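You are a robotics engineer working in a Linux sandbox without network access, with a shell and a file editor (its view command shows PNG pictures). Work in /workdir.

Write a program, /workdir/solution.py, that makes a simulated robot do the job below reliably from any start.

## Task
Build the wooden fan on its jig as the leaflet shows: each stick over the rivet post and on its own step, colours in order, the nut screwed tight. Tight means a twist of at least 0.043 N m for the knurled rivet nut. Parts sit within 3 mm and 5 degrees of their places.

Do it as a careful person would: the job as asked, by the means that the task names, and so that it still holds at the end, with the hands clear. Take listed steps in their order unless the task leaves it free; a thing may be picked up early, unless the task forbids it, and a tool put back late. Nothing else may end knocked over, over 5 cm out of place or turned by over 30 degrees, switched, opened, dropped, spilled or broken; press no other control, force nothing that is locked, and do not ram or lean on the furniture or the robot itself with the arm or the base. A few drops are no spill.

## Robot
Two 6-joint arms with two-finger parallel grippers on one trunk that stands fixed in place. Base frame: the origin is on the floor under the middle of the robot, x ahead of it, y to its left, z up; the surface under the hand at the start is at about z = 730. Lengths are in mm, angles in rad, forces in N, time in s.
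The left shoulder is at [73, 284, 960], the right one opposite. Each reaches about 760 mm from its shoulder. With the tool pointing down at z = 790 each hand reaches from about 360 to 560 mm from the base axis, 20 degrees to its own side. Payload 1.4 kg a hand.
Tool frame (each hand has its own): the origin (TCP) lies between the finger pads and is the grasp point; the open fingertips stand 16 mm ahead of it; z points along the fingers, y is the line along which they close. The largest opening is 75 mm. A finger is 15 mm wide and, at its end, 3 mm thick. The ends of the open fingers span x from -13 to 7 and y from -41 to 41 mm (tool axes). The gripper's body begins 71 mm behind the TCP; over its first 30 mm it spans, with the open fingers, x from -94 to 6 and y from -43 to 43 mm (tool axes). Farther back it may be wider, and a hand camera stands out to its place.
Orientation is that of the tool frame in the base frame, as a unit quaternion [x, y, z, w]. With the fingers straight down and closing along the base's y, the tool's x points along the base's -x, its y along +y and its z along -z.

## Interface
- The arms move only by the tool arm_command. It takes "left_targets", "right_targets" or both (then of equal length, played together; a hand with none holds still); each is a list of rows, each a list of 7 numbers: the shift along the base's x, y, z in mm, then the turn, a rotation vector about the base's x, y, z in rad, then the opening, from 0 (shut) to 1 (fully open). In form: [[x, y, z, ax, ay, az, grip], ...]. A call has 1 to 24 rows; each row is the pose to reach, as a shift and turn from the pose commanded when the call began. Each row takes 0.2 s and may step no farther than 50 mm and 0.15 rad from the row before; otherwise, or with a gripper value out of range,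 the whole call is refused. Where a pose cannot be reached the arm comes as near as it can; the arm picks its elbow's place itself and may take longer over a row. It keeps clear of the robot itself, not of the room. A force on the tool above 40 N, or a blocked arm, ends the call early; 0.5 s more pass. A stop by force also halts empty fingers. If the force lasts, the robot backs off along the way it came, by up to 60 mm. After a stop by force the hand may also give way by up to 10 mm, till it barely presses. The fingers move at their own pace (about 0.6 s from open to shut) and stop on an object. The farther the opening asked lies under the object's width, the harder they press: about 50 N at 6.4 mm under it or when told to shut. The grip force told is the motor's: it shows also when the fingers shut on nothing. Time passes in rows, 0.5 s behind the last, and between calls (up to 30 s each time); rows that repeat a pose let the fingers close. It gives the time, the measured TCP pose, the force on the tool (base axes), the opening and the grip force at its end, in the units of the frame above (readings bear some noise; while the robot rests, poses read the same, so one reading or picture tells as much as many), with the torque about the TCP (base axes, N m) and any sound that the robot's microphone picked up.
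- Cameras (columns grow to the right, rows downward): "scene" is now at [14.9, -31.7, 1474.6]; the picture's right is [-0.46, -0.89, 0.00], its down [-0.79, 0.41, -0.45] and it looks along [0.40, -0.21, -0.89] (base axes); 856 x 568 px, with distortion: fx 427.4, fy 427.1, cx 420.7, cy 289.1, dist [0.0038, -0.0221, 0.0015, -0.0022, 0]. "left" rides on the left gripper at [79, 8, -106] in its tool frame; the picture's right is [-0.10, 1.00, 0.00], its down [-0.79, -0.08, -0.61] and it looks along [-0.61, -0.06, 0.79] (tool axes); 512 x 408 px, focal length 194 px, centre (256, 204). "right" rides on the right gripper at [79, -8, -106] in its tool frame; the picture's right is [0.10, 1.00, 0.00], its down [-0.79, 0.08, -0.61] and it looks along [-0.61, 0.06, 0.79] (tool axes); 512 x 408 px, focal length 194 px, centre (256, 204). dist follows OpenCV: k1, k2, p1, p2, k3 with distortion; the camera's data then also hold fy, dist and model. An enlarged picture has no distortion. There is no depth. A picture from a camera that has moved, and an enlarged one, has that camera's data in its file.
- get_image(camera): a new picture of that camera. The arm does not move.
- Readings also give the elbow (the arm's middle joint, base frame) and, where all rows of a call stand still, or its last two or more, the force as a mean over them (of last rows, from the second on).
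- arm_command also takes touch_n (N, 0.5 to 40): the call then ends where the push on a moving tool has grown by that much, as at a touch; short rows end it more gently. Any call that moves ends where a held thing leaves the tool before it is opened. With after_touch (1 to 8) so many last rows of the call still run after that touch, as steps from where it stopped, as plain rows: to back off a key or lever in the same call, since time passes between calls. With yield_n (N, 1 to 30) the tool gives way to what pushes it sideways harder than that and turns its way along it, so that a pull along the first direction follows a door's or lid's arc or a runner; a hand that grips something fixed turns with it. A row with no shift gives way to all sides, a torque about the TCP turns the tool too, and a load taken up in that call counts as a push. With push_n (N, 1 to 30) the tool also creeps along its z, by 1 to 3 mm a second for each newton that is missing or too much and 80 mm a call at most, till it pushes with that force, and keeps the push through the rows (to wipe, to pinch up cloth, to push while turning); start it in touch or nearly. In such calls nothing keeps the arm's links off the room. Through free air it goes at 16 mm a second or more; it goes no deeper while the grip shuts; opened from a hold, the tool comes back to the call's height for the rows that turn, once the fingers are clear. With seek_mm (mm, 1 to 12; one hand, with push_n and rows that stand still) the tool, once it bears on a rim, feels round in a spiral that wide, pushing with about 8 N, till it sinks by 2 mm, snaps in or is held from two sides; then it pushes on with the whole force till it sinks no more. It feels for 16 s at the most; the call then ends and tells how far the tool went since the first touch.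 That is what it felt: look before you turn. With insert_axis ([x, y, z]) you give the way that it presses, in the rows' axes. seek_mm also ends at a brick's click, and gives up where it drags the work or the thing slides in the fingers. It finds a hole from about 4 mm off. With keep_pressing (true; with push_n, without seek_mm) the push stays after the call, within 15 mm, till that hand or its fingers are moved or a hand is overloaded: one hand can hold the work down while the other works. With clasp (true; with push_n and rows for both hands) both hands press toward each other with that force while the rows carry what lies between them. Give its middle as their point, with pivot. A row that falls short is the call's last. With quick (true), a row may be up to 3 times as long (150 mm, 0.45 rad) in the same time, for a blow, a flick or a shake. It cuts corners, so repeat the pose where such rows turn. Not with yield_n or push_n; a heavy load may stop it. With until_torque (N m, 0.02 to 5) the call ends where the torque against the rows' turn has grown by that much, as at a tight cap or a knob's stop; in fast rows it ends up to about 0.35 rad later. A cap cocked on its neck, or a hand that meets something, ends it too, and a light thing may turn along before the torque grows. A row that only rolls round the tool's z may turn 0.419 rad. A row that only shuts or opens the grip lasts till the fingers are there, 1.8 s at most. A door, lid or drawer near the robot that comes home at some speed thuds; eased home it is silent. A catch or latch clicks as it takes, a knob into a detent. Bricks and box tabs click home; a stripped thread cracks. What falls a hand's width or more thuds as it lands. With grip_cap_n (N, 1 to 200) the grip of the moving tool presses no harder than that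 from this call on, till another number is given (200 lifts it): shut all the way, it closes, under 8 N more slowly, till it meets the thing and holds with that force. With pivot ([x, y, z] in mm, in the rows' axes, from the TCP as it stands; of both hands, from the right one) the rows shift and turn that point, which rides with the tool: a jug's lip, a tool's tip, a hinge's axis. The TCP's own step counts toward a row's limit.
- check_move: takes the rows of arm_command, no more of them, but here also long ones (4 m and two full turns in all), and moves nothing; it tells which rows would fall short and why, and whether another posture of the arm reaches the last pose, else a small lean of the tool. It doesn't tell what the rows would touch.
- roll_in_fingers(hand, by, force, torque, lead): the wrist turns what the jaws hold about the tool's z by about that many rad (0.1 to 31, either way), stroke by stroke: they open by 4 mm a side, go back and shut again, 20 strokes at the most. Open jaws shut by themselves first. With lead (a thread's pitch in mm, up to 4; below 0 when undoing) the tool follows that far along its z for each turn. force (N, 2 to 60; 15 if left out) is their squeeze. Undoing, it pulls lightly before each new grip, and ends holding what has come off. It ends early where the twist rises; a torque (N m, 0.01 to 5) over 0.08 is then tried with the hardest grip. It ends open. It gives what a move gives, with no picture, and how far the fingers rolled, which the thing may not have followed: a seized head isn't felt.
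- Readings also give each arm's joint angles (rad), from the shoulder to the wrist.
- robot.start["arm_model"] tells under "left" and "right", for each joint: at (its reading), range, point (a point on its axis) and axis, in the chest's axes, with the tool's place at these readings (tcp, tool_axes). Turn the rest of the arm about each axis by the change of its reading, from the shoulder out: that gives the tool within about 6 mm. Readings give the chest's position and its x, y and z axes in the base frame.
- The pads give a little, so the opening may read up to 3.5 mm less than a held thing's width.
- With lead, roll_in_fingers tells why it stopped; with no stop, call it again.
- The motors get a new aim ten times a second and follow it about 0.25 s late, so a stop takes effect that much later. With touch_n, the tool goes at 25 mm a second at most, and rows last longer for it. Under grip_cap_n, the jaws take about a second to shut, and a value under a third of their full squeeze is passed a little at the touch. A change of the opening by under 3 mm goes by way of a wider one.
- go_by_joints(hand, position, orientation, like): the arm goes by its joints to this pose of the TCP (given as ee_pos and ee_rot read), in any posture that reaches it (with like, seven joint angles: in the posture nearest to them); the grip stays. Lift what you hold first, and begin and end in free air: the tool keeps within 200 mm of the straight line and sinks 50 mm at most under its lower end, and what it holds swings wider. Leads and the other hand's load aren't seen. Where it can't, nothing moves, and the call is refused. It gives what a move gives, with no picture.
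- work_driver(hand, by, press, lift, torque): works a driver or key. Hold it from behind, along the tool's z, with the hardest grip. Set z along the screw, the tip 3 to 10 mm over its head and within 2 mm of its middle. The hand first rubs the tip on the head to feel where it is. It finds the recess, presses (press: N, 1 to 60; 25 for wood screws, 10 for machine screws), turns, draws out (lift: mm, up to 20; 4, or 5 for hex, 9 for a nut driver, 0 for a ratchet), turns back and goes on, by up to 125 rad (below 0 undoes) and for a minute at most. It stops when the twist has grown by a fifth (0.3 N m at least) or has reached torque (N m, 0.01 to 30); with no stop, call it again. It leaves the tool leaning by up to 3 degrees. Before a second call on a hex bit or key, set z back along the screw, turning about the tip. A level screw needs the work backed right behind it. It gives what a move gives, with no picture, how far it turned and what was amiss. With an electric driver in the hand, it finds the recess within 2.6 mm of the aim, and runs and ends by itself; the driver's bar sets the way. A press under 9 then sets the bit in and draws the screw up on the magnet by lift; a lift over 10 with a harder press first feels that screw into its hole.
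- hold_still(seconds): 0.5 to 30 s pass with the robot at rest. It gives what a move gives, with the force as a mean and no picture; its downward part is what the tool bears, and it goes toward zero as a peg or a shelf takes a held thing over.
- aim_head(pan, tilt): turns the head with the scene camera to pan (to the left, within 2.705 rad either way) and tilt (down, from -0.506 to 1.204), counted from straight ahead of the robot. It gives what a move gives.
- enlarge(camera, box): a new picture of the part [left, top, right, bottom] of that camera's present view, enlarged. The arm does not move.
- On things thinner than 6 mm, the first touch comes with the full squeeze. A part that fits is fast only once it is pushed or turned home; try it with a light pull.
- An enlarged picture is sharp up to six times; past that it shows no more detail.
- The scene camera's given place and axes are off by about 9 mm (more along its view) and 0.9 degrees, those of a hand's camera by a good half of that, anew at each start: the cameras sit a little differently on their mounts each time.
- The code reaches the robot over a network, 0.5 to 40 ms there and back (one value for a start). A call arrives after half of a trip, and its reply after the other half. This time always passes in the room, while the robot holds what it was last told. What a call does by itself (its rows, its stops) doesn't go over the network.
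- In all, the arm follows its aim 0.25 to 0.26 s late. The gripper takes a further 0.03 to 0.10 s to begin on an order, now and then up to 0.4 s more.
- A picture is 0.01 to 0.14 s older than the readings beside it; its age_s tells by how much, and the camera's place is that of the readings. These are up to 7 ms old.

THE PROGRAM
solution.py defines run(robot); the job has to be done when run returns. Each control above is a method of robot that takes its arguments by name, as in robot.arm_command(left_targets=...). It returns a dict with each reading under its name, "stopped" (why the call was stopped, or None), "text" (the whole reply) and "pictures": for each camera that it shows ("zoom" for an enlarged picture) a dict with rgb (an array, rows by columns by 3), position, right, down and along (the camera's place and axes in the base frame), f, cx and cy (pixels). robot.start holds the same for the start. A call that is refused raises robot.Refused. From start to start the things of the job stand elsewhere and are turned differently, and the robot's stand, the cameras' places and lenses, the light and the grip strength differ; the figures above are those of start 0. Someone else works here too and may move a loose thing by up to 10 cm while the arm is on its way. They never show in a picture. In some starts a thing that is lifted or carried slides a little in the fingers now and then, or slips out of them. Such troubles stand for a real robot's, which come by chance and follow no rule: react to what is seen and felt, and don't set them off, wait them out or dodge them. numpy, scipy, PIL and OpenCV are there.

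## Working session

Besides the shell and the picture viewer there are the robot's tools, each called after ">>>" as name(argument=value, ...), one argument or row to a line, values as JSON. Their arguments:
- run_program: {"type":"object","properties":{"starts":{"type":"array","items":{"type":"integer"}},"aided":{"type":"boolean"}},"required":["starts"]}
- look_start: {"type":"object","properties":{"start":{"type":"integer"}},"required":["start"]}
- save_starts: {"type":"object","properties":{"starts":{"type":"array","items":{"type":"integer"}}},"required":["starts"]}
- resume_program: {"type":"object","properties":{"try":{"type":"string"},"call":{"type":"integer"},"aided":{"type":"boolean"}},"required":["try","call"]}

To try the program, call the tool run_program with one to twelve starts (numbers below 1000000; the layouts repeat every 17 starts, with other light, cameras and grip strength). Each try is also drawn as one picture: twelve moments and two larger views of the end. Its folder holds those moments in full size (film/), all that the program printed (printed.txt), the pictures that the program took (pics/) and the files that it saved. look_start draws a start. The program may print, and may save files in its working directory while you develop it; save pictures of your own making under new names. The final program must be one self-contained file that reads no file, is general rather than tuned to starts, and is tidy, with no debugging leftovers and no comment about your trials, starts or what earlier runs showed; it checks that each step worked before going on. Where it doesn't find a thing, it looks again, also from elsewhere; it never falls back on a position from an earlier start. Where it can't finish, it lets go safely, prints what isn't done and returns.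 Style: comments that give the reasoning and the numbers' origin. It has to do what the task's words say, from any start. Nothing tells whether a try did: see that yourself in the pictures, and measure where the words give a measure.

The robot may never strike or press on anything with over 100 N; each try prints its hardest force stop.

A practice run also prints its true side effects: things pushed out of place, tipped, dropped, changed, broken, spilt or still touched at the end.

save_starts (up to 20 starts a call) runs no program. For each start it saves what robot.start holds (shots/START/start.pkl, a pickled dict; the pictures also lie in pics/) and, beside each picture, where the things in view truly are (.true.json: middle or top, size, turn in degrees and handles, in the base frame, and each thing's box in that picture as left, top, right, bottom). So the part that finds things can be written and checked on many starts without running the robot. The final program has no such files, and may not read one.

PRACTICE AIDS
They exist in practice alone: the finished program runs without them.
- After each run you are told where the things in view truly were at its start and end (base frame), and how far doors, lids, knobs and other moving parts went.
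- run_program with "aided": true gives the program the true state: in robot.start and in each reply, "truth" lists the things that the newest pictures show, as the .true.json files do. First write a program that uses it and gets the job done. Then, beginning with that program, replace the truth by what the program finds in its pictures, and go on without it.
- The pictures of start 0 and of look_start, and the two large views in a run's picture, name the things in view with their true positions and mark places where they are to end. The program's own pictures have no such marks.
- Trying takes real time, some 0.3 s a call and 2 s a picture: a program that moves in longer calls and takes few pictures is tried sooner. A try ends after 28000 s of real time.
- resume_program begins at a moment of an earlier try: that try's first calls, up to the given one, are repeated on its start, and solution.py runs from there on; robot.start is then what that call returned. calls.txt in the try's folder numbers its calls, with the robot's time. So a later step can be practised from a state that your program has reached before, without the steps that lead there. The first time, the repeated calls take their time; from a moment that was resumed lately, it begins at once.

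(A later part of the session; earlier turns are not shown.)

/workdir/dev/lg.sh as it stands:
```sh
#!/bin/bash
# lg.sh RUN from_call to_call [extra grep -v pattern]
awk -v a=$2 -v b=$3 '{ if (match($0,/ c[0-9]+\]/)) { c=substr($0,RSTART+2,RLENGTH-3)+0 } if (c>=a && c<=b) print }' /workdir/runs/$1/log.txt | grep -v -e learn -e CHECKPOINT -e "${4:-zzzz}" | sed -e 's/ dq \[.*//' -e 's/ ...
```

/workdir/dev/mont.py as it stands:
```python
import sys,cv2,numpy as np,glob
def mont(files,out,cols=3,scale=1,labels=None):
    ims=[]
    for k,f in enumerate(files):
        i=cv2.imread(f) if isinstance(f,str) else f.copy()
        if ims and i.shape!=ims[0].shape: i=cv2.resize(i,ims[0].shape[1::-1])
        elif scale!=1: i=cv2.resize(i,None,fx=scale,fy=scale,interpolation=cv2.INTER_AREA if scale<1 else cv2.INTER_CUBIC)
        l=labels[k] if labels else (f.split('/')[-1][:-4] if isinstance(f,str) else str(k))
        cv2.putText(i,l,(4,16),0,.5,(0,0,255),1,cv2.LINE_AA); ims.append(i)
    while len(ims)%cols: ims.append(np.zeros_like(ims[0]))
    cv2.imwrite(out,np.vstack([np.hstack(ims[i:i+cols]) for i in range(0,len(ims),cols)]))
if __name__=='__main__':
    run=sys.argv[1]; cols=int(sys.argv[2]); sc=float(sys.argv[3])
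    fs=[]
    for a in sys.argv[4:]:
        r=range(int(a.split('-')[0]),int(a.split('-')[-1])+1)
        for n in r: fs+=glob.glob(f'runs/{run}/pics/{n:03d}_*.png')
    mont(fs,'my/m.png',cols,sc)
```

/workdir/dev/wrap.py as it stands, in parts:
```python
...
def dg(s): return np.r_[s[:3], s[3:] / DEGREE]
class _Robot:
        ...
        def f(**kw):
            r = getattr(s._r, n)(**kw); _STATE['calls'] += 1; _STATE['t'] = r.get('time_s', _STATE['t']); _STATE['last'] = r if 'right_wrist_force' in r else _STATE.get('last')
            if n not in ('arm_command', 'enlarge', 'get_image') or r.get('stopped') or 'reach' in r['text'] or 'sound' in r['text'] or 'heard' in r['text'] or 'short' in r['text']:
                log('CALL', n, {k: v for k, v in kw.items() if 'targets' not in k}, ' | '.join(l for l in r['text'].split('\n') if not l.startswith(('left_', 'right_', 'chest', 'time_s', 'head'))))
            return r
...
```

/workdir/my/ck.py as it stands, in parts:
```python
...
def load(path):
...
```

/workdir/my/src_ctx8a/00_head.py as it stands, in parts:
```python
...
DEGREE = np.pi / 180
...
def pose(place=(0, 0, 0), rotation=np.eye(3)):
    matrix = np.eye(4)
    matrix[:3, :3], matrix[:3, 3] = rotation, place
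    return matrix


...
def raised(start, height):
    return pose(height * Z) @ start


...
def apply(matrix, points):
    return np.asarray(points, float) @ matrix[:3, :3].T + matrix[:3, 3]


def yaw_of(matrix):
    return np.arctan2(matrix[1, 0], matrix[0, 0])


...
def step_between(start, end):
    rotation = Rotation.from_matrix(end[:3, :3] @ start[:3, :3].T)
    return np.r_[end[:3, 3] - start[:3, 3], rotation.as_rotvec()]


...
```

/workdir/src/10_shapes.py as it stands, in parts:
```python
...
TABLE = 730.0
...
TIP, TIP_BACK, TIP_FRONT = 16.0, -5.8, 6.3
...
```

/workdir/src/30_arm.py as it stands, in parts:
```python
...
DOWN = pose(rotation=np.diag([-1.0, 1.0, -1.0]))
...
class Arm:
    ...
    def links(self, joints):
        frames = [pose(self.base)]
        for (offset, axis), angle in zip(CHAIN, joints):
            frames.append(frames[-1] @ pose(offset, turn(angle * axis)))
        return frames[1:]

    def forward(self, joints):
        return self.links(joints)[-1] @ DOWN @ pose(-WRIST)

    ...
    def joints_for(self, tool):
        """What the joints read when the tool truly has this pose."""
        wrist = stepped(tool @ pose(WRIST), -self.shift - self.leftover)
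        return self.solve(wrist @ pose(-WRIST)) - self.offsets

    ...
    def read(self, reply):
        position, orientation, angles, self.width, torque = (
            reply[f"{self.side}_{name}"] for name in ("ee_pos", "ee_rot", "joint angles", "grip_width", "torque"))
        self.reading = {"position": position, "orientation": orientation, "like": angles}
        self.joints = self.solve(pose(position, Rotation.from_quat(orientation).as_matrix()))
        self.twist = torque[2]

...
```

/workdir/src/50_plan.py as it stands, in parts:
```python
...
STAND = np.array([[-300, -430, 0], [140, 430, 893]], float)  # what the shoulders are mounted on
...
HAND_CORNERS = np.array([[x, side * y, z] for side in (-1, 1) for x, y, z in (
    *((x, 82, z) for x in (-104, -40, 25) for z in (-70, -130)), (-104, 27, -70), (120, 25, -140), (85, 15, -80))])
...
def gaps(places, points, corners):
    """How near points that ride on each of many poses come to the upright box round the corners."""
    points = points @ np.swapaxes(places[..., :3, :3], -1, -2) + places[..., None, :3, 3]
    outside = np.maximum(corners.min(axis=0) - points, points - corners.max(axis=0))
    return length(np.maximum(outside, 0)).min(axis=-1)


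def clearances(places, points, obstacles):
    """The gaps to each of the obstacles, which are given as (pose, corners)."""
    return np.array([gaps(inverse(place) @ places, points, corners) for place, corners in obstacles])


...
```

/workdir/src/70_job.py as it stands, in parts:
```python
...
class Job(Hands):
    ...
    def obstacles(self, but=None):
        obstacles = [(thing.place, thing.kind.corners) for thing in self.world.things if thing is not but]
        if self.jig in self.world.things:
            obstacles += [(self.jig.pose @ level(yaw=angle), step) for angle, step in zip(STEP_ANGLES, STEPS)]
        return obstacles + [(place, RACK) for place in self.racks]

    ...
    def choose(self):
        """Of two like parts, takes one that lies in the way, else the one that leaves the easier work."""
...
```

View /workdir/my/m.png

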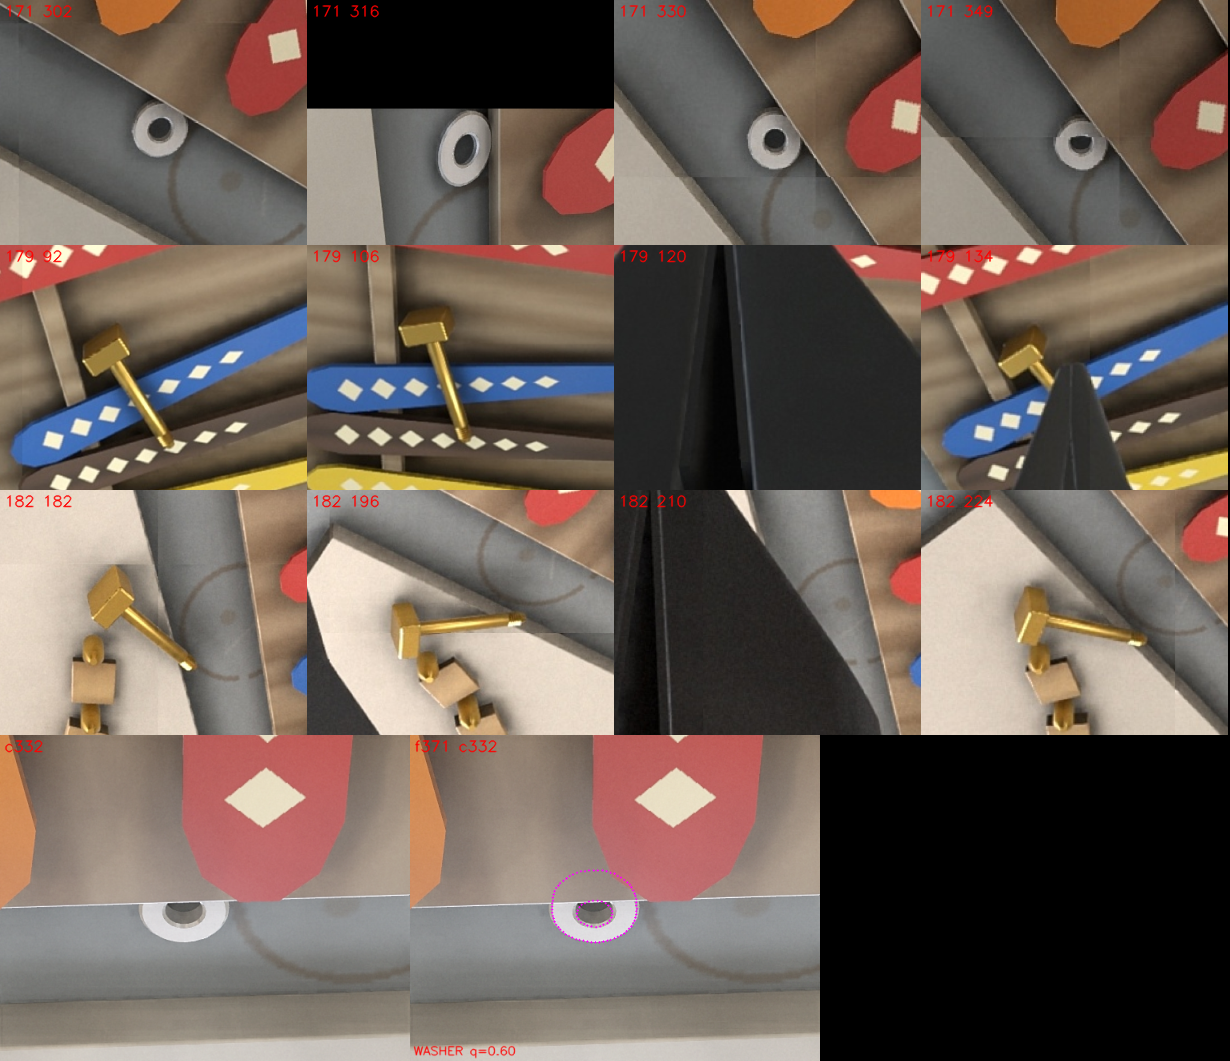

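```bash
cd /workdir; f() { echo "== $1"; awk "/TEST $2/,/RESULT/" runs/034_start$1/log.txt | grep -E "$3" | cut -c1-${5:-200} | sed -n "$4"; }; f 172 nut "DROP|truth|TROUBLE|PLAN|fingers" '1,30p' 140; dev/lg.sh 034_start172 200 207 | head -20;  f 184 nut "DROP|truth|TROUBLE|PLAN|fingers|lay_down" '1,30p' 140;  f 186 nut "DROP|truth|TROUBLE|PLAN|jig" '1,30p' 140
```

```text
== 172
[  26.5 c64] PLAN 16 12.9 nut [ 469.2  -442.42  741.35] right [ 0.  0. 75.] [ 0.   0.  54.1] -105 True
[  42.7 c70]   fingers 0 -> 16.3 51.8
[  48.6 c73] FORCED DROP at [ 470.72 -242.44  840.35]
[  48.6 c73] TROUBLE dev drop
[  49.8 c74]   fingers 0 -> 0.0 35.1
[  50.9 c75]   fingers 8.0 -> 8.0 0.0
[  55.7 c79]   truth []
[  55.7 c91] PLAN 16 49.5 nut [ 432.17 -271.15  730.82] right [0. 8. 0.] [-52.67 161.68  -5.2 ] 60 True
[  75.0 c99] TROUBLE the nut is not where it was
[  76.3 c100]   fingers 33.5 -> 32.7 0.0
[  83.7 c104]   truth []
[  89.0 c118]   truth []
[  89.0 c130] PLAN 16 60.8 nut [ 429.88 -268.97  730.82] right [0. 8. 0.] [-58.4  161.57  -5.51] 61 True
[ 110.5 c138] TROUBLE the nut is not where it was
[ 111.8 c139]   fingers 34.2 -> 34.2 0.9
[ 120.5 c143]   truth []
[ 120.5 c155] PLAN 16 13.1 nut [ 432.79 -270.16  744.07] right [0. 8. 0.] [-59.97 161.31  -5.47] 61 True
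[ 129.5 c157] TROUBLE the nut lies otherwise than it seemed
[ 131.2 c158]   fingers 33.8 -> 33.8 0.1
[ 133.9 c160] PLAN 16 16.5 nut [ 434.26 -266.21  742.87] right [ 37.42  -0.   176.07] [-103.32 -139.66   -5.51] 121 True
[ 138.2 c162] TROUBLE the nut lies otherwise than it seemed
[ 139.8 c163]   fingers 33.8 -> 33.8 0.0
[ 142.4 c165] PLAN 16 13.2 nut [ 432.52 -271.56  742.56] right [0. 8. 0.] [-59.95 161.34  -5.46] 61 True
[ 146.9 c167] TROUBLE the nut lies otherwise than it seemed
[ 148.3 c168]   fingers 33.8 -> 33.8 0.1
[ 151.1 c170] PLAN 16 17.1 nut [ 433.21 -266.54  743.3 ] right [0. 8. 0.] [-59.97 161.31  -5.46] 61 True
[ 160.6 c173] TROUBLE the nut lies otherwise than it seemed
[ 162.3 c174]   fingers 33.8 -> 33.8 0.1
[ 164.9 c176] PLAN 16 13.2 nut [ 434.22 -269.65  744.38] right [0. 8. 0.] [-59.76 161.47  -5.44] 61 True
[ 174.5 c179] TROUBLE the nut lies otherwise than it seemed
[c202] settle miss(read) [-2.24 -1.35 -0.88 -0.27 0.53 -0.12]
[c203] sink miss(read) [-2.33 -1.36 4.63 -0.33 0.43 -0.12] F [-1.6, 0.6, 8.8]
[c203] let_go right 
[c204] fingers 26.5 -> 26.6 0.0
[c205] PLAN 16 1.1 nut [ 322.25 -138.32 730. ] right [0. 8. 0.] [-59.82 161.46 -5.44] 61 True
[c205] pick right nut 
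== 184
[  66.9 c151] PLAN 16 1.5 nut [ 256.91 -306.88  735.83] right [0. 8. 0.] [ 160.56 -200.16   -5.  ] 3 True
[  71.9 c153] TROUBLE the nut lies otherwise than it seemed
[  73.0 c154]   fingers 46.0 -> 46.0 0.1
[  75.7 c156] PLAN 16 6.3 nut [ 255.14 -306.38  730.15] right [-12.56   0.   179.56] [ 364.8  -283.48  730.  ] 90 False
[  81.3 c158] TROUBLE the nut lies otherwise than it seemed
[  82.4 c159]   fingers 45.0 -> 45.0 0.0
[  85.5 c161] PLAN 16 1.1 nut [ 258.91 -310.53  728.1 ] right [0. 8. 0.] [ 160.15 -200.07   -5.  ] 3 True
[  96.5 c168]   fingers 0 -> 16.5 55.0
[  97.5 c169] lay_down right 
[ 108.6 c173]   fingers 26.5 -> 26.2 0.0
[ 114.5 c176]   truth []
[ 114.5 c188] PLAN 16 0.9 nut [ 497.76 -289.8   741.63] right [ 0.  0. 90.] [ 0.   0.  54.1] -90 True
[ 130.4 c195]   fingers 0 -> 16.2 54.5
[ 133.6 c198] FORCED DROP at [ 492.99 -289.79  805.92]
[ 133.6 c198] TROUBLE dev drop
[ 134.7 c199]   fingers 0 -> 0.0 39.3
[ 136.0 c200]   fingers 8.0 -> 8.0 0.1
[ 143.2 c204]   truth []
[ 143.2 c216] PLAN 16 0.8 nut [ 487.5  -289.83  742.72] right [ 0.  0. 75.] [ 0.   0.  54.1] -75 True
[ 150.2 c218] TROUBLE the nut is not where it was
[ 151.6 c219]   fingers 34.0 -> 34.0 0.0
[ 158.4 c223]   truth []
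[ 158.4 c235] PLAN 16 8.0 nut [ 584.59 -311.75  742.1 ] right [ -7.33   5.62 104.81] [ 0.   0.  54.1] -120 True
[ 176.8 c243]   fingers 0 -> 16.8 55.0
[ 184.6 c248] lay_down right 
[ 198.2 c253]   fingers 26.5 -> 26.8 0.1
== 186
[  28.1 c64] PLAN 16 8.3 nut [ 272.37 -502.49  743.91] right [-3.14  7.58 44.93] [ 0.   0.  54.1] -45 True
[  53.8 c77] FORCED DROP at [ 375.94 -311.32  837.49]
[  53.8 c77] TROUBLE dev drop
[  60.8 c83]   truth []
[  60.8 c95]     learn jig [303.07 -95.31 741.72] 13.6 off [-0.98 -0.95 -0.41  5.63  1.02  4.14] left [-6.17 -1.72 -0.    0.02  0.11  2.17]
[  60.8 c95] PLAN 16 2.5 nut [ 372.14 -365.8   749.31] right [  0.   0. -15.] [ 0.   0.  54.1] 15 True
[  82.4 c108]   fit131 jig q=0.45 n=292 r=17 [14.65  4.99 -0.19  0.52 -1.81 -0.94] 0.05s
[  82.4 c108]   fit132 jig q=0.34 n=308 r=17 [16.39 11.23 -8.29  0.82 -0.25  0.36] 0.05s
[  82.4 c108]   fit133 jig q=0.38 n=311 r=17 [15.13 10.13 -6.65  0.84 -1.22 -0.61] 0.05s
[  82.4 c108]   fit134 jig q=0.42 n=289 r=17 [15.75  4.32  2.21 -0.15 -1.   -0.13] 0.04s
[  82.4 c108]   fit135 jig q=0.44 n=282 r=17 [16.5   4.72  3.5  -0.67 -0.95  0.01] 0.05s
[  82.4 c108] TROUBLE the jig is not where it was
[  88.0 c113]   truth []
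[  88.0 c125]     learn jig [325.04 -94.11 742.  ] 11.1 off [-1.73 -0.84 -0.37  5.11  1.79  4.52] left [ 1.91 -0.77 -2.06 -0.64  0.14 -0.68]
[  91.2 c127]   fit139 jig q=0.96 n=298 r=15 [ 0.92  2.55 -1.25  0.09 -0.27  0.36] 0.05s
[  91.2 c127]     learn jig [324.92 -92.79 741.98] 11.1 off [-1.75 -0.9  -0.23  5.03  1.82  4.51] left [ 1.37 -1.2  -0.69 -0.52  0.32 -0.7 ]
```

```bash
cd /workdir; grep -E "c(64|95)\] +learn" runs/034_start186/log.txt | cut -c1-170 | tail -16; python3 dev/v.py 034_start172 4 0.6 c93 c157 c162 c167 c173 c179 034_start184 c153 c158 c163 c218 c237
```

```text
[  28.1 c64]     learn orange [366.76 303.31 750.31] -91.3 off [-0.31  0.71  1.7  -1.47  0.28 -1.29] left [ 0.05  1.02 -0.51 -0.01 -0.06  0.17]
[  28.1 c64]     learn red [408.75 302.1  750.44] -91.2 off [-0.71  0.67  1.8  -1.57  0.52 -0.87] left [-0.44  1.33 -0.46 -0.12 -0.18  0.14]
[  28.1 c64]     learn blue [450.96 301.55 750.24] -91.5 off [-0.56  0.82  1.68 -1.56  0.32 -1.09] left [-0.26  0.84 -0.63  0.04 -0.22  0.27]
[  28.1 c64]     learn guard [492.65 300.68 751.46] -91.4 off [-0.56  0.79  1.61 -1.42  0.3  -0.98] left [-0.14  0.8  -0.55  0.03 -0.22  0.22]
[  28.1 c64]     learn yellow [534.8  299.8  750.15] -91.4 off [-0.54  0.8   1.6  -1.39  0.31 -0.99] left [-0.12  0.77 -0.52  0.02 -0.21  0.21]
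[  28.1 c64]     learn green [576.79 298.93 750.15] -91.5 off [-0.54  0.8   1.61 -1.39  0.31 -0.99] left [-0.13  0.77 -0.53  0.02 -0.22  0.21]
[  28.1 c64]     learn jig [322.02 -92.47 741.39] 10.3 off [-0.62  0.49  1.75 -1.25  0.11 -0.91] left [ 0.05  1.19  0.23 -0.05 -0.22  0.2 ]
[  60.8 c95]     learn orange [ 298.   -297.86  742.43] -81.5 off [-0.69 -0.71  0.15  5.03  0.73  2.39] left [-0.03  0.03 -0.5   0.04 -0.06 -0.  ]
[  60.8 c95]     learn blue [ 397.04 -296.42  750.12] -91.3 off [-0.65 -0.81  0.07  5.35  0.76  3.68] left [-1.74  1.22 -0.86 -0.42  0.79  1.93]
[  60.8 c95]     learn red [ 428.64 -295.66  747.05] -88.7 off [-0.65 -0.81  0.06  5.35  0.76  3.68] left [-1.77  1.18 -0.84 -0.41  0.79  1.94]
[  60.8 c95]     learn guard [ 469.61 -294.52  748.9 ] -88.3 off [-0.65 -0.81  0.06  5.35  0.76  3.69] left [-1.79  1.16 -0.83 -0.41  0.79  1.94]
[  60.8 c95]     learn yellow [ 510.76 -293.06  747.61] -88.4 off [-0.65 -0.81  0.05  5.35  0.77  3.69] left [-1.83  1.13 -0.82 -0.41  0.78  1.94]
[  60.8 c95]     learn green [ 559.42 -293.57  739.82] -89.5 off [-0.64 -0.81  0.07  5.34  0.76  3.68] left [-1.73  1.15 -0.84 -0.41  0.8   1.94]
[  60.8 c95]     learn jig [303.07 -95.31 741.72] 13.6 off [-0.98 -0.95 -0.41  5.63  1.02  4.14] left [-6.17 -1.72 -0.    0.02  0.11  2.17]
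[  60.8 c95]     learn nut [ 372.14 -365.8   749.31] 2.8 off [-0.98 -0.95 -0.41  5.63  1.02  4.15] left [-6.19 -1.69 -0.    0.02  0.11  2.16]
```

View /workdir/my/m.png

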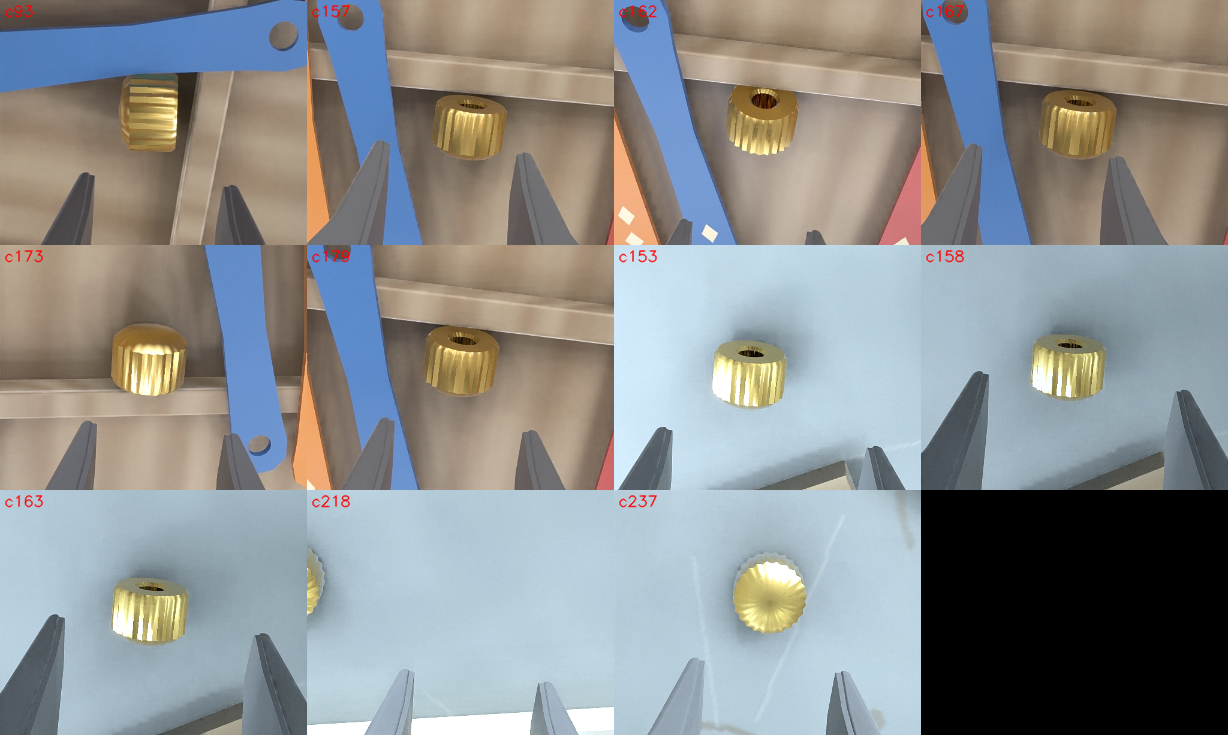

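```bash
cd /workdir; awk '/TEST post/,/RESULT/' runs/034_start177/log.txt | grep -E "PLAN|settle|TROUBLE|truth|CALL arm|CHECK" | cut -c1-190 | sed 's/ dq.*//' | head -50; cat > my/p4.py <<'E'
exec(open('/workdir/my/ck.py').read())
def dense(w):
    back=[[TIP_BACK-0.9*(TIP-z), s*(w/2+o), z] for s in(-1,1) for z in np.arange(16,-63,-4) for o in (0.5,3+(16-z)*.3)]
    palm=[[x,y,-71] for x in np.arange(-94,7,10) for y in np.arange(-43,44,10.75)]
    return {'back':np.array(back),'palm':np.array(palm)}
for run,c in (('173',146),('173',160),('173',187),('173',205),('173',134),('173',173))+tuple(('177',int(a)) for a in sys.argv[1:]):
    job=load(f'/workdir/runs/034_start{run}/ck_{c}.pkl'); cost,t,a,g,e,d=job.choose(); obs=job.obstacles(t); tool=t.pose@g; out=[]
    names=[x.name for x in job.world.things if x is not t]+[f'step{i}' for i in range(12)]+['rack']*len(job.racks)
    for k,pts in dense(t.opening).items():
        need=[(max([-9]+[h for h in range(-8,40) if clearances(raised(tool,h)[None],pts,[o])[0,0]<=0]),n) for o,n in zip(obs,names)]
        out.append((k,sorted(need)[::-1][:2],'table',round(TABLE-apply(tool,pts)[:,2].min())))
    print(run,c,t.pose[:3,3].round(),round(yaw_of(t.pose)/DEGREE),dg(step_between(DOWN,g))[3:].round(),out)
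E
python3 my/p4.py
```

```text
[  28.0 c64] CHECKPOINT fitted 0 setbacks 0
[  28.0 c64] PLAN 16 1.5 post [310.03 128.38 730.25] left [  -0.   -0. -135.] [-0. -0. -8.] 180 True
[  35.4 c67]   settle miss(read) [-0.35  1.38 -0.47  0.13  0.17  0.02]
[  42.6 c72] TROUBLE dev drop
[  46.4 c76] CHECKPOINT fitted 0 setbacks 1
[  49.4 c78]   truth [('rivet pos', [348.0, 18.0, 736.0], -93.0, 97)]
[  61.3 c92]   truth [('rivet pos', [348.0, 18.0, 736.0], -93.0, 97)]
[  68.8 c106]   truth [('rivet pos', [348.0, 18.0, 736.0], -93.0, 97)]
[  76.6 c120]   truth [('rivet pos', [348.0, 18.0, 736.0], -93.0, 97)]
[  83.2 c134]   truth [('rivet pos', [348.0, 18.0, 736.0], -93.0, 97)]
[  83.2 c146] CHECKPOINT fitted 0 setbacks 1
[  83.2 c146] PLAN 16 13.5 post [356.59  18.8  732.7 ] right [ 0. 32.  0.] [-58.48 159.89   8.9 ] 60 True
[ 113.0 c153] CALL arm_command {} right hand out of reach, approached as far as the arm can: row 2 (row 2: the arm would meet the robot's body; short by 6.0 mm and 0.0 rad) | right joints al
[ 113.0 c153] TROUBLE the right arm fell short: out of reach
[ 118.5 c156] CHECKPOINT fitted 0 setbacks 2
[ 118.5 c156] PLAN 16 13.5 post [357.    19.39 730.1 ] left [  0.   0. 180.] [340.18 114.55 730.  ] 70 False
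[ 140.5 c162]   settle miss(read) [-0.73  3.01  0.19  0.58  0.21  0.07]
[ 154.3 c169]   settle miss(read) [-1.9   0.82 -2.02  0.38  0.33  0.02]
[ 159.7 c172] CHECKPOINT fitted 0 setbacks 2
[ 159.7 c172] PLAN 16 9.0 post [340.18 114.55 730.  ] left [ 0. 32.  0.] [ -56.63 -145.22    8.72] -60 True
[ 173.1 c176]   settle miss(read) [ 0.4  -0.38  9.48 -0.23  0.36 -0.06]
[ 177.6 c179]   settle miss(read) [ 0.51 -0.45  8.67 -0.39  0.24  0.32]
[ 182.2 c182]   settle miss(read) [ 0.11 -0.2   8.78 -0.09  0.62 -0.06]
[ 185.6 c184]   settle miss(read) [ 0.08 -0.12  9.16 -0.29  0.13  0.04]
[ 185.6 c185] TROUBLE the fingers do not get down to the post
[ 190.4 c188] CHECKPOINT fitted 0 setbacks 3
[ 190.4 c188] PLAN 16 16.5 post [338.81 113.82 729.5 ] left [ 0. 32.  0.] [ -56.73 -145.51    8.71] -60 True
[ 197.7 c191]   settle miss(read) [ 0.71  0.07 10.23 -0.07  0.36  0.09]
[ 201.0 c193]   settle miss(read) [ 0.49 -0.02 10.43 -0.3   0.27  0.13]
[ 204.4 c195]   settle miss(read) [ 0.54 -0.9   9.86  0.01  0.37 -0.1 ]
[ 207.8 c197]   settle miss(read) [ 0.21 -0.78 10.31 -0.2   0.28 -0.14]
[ 207.8 c198] TROUBLE the fingers do not get down to the post
[ 212.8 c201] CHECKPOINT fitted 0 setbacks 4
[ 212.8 c201] PLAN 16 22.9 post [338.92 112.07 729.38] left [ 0. 32.  0.] [ -56.62 -145.55    8.7 ] -60 True
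[ 220.0 c204]   settle miss(read) [ 0.98  0.01  9.83 -0.1   0.03 -0.06]
[ 223.3 c206]   settle miss(read) [ 0.5   0.04 10.51 -0.3   0.24  0.15]
[ 226.7 c208]   settle miss(read) [ 3.19 -1.59  9.85 -0.28 -0.31  0.06]
[ 230.1 c210]   settle miss(read) [ 2.54 -0.07 10.   -0.16 -0.12 -0.12]
[ 230.1 c211] TROUBLE the fingers do not get down to the post
[ 234.9 c214] CHECKPOINT fitted 0 setbacks 5
[ 234.9 c214] PLAN 16 25.6 post [339.27 111.72 729.31] left [  0.   0. 180.] [304.45 329.15 730.  ] -100 False
[ 248.3 c218]   settle miss(read) [-1.52  1.51  0.51  0.23  0.34  0.06]
[ 264.1 c225]   settle miss(read) [-2.23  0.42 -1.99  0.21  0.46  0.17]
[ 269.9 c228] CHECKPOINT fitted 0 setbacks 5
[ 269.9 c228] PLAN 16 9.0 post [304.45 329.15 730.  ] left [ 0. 32.  0.] [ -56.38 -145.38    8.7 ] -60 True
[ 284.7 c233]   settle miss(read) [-0.88  0.75  2.13  0.69  0.36 -0.01]
[ 289.4 c236]   settle miss(read) [-1.17  0.47  4.13  1.1   0.31 -0.28]
[ 294.1 c239]   settle miss(read) [-1.28  0.25  4.46  1.05  0.46 -0.18]
[ 298.8 c242]   settle miss(read) [-0.7  -0.9   4.21  0.95  0.27 -0.37]
[ 298.8 c243] TROUBLE the fingers do not get down to the post
173 146 [538. 198. 730.] -120 [ 0. 32.  0.] [('back', [(8, 'jig'), (7, 'step0')], 'table', 2), ('palm', [(3, 'step1'), (-9, 'yellow')], 'table', -25)]
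173 160 [536. 198. 729.] -121 [ 0. 32.  0.] [('back', [(10, 'jig'), (8, 'step0')], 'table', 3), ('palm', [(5, 'step1'), (-9, 'yellow')], 'table', -23)]
173 187 [562. 225. 730.] 100 [ 0. 32.  0.] [('back', [(9, 'green'), (3, 'rack')], 'table', 2), ('palm', [(-4, 'green'), (-9, 'yellow')], 'table', -25)]
173 205 [565. 225. 729.] 99 [ 0. 32.  0.] [('back', [(9, 'green'), (4, 'rack')], 'table', 3), ('palm', [(-4, 'green'), (-9, 'yellow')], 'table', -23)]
173 134 [389. 519. 731.] -134 [ 25.  -0. 178.] [('back', [(-9, 'yellow'), (-9, 'yellow')], 'table', -1), ('palm', [(-9, 'yellow'), (-9, 'yellow')], 'table', -80)]
173 173 [535. 197. 729.] -121 [  0.   0. 180.] [('back', [(-9, 'yellow'), (-9, 'yellow')], 'table', 4), ('palm', [(-9, 'yellow'), (-9, 'yellow')], 'table', -83)]
```

```bash
cd /workdir; dev/lg.sh 034_start177 146 156 "fit[0-9]"; dev/lg.sh 034_start173 235 295 "fit[0-9]" | grep -v -E "make_up|settle|CALL"; python3 - <<'E'
exec(open('/workdir/my/ck.py').read())
job=load('/workdir/runs/034_start177/ck_146.pkl'); cost,t,a,g,e,d=job.choose(); tool=job.jig.pose@e@g
print(tool.round(2), 'gap true',gaps(tool,HAND_CORNERS,STAND),'read',gaps(a.forward(a.joints_for(tool)),HAND_CORNERS,STAND), a.joints_for(tool), a.offsets/DEGREE,[f[:3,3].round() for f in a.links(a.joints_for(tool))])
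E
```

```text
[c146] SEARCHED left [395.75 209.05 931.93] missing [] [('washer', [344, -407, 751], -9), ('nut', [370, -274, 751], -2), ('washer', [366, 338, 747], -2), ('post*', [357, 
[c146] PLAN 16 13.5 post [356.59 18.8 732.7 ] right [ 0. 32. 0.] [-58.48 159.89 8.9 ] 60 True
[c147] pick right post 
[c153] CALL arm_command {} right hand out of reach, approached as far as the arm can: row 2 (row 2: the arm would meet the robot's body; short by 6.0 mm and 0.0 rad) | ri
[c153] TROUBLE the right arm fell short: out of reach
[c153] withdraw
[c154] fingers 21.9 -> 21.8 0.1
[c156] CALL go_by_joints {'hand': 'right', 'position': [326.3, 25.3, 849.3], 'orientation': [0.957, -0.025, 0.286, 0.034], 'like': [1.183, 0.531, 0.0, 1.922, 0.534, 2.136
[c156] PLAN 16 13.5 post [357. 19.39 730.1 ] left [ 0. 0. 180.] [340.18 114.55 730. ] 70 False
[c235] PLAN 16 36.5 post [566.06 226.23 729.23] left [ 0. 32. 0.] [229.02 69.15 8.91] 29 True
[c235] pick left post 
[c248] TROUBLE the fingers do not get down to the post
[c248] withdraw
[c249] fingers 33.6 -> 33.1 0.0
[c251] PLAN 16 41.7 post [566.11 226.07 729.18] left [ 12.56 -0. 179.56] [531.74 134.87 730. ] 100 False
[c251] pick left post 
[c261] sink miss(read) [ 0.39 1. 1.75 0.15 -0.08 0. ] F [0.0, -0.6, 3.8]
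[c262] fingers 0 -> 4.0 54.8
[c263] lay_down left 
[c266] sink miss(read) [ 0.31 -0.35 2.01 -0.02 -0.17 0.02] F [-0.2, -0.4, 3.5]
[c266] let_go left 
[c267] fingers 13.8 -> 14.0 0.4
[c268] PLAN 16 13.5 post [531.74 134.87 730. ] left [ 0. 32. 0.] [228.89 68.94 8.92] 29 True
[c268] pick left post 
[c283] sink miss(read) [-0.91 -0.13 6.48 -0.57 0.08 -0.01] F [-5.0, -0.7, 5.0]
[c284] fingers 0 -> 4.0 54.4
[c285] lay_down left 
[c290] sink miss(read) [ 6.35 -6.35 12.46 -2.14 -2.01 0.17] F [-3.1, 0.5, 6.7]
[c290] let_go left 
[c291] fingers 13.8 -> 14.0 0.1
[c292] RESULT post FAIL 184
[c292] withdraw
[c293] fingers 22.0 -> 22.0 0.0
[c295] TEST green
[c295] PLAN 15 12.3 green [519.21 -97.86 750.2 ] right [ -24.93 7.75 -177.39] [ 0. 0. 22.9] -19 True
[[ -0.3   -0.87   0.4  356.87]
 [ -0.52   0.5    0.69 123.73]
 [ -0.8   -0.    -0.61 777.43]
 [  0.     0.     0.     1.  ]] gap true 86.57459553518382 read 80.21862746063599 [ 0.95  0.72  1.77 -3.43  0.09  0.06] [-0.09  0.07 -0.17  1.72 -0.3  -0.23] [array([  60., -300.,  960.]), array([  72., -284.,  960.]), array([ 173., -142., 1158.]), array([262., -17., 958.]), array([297.,  32., 915.]), array([297.,  32., 915.])]
```

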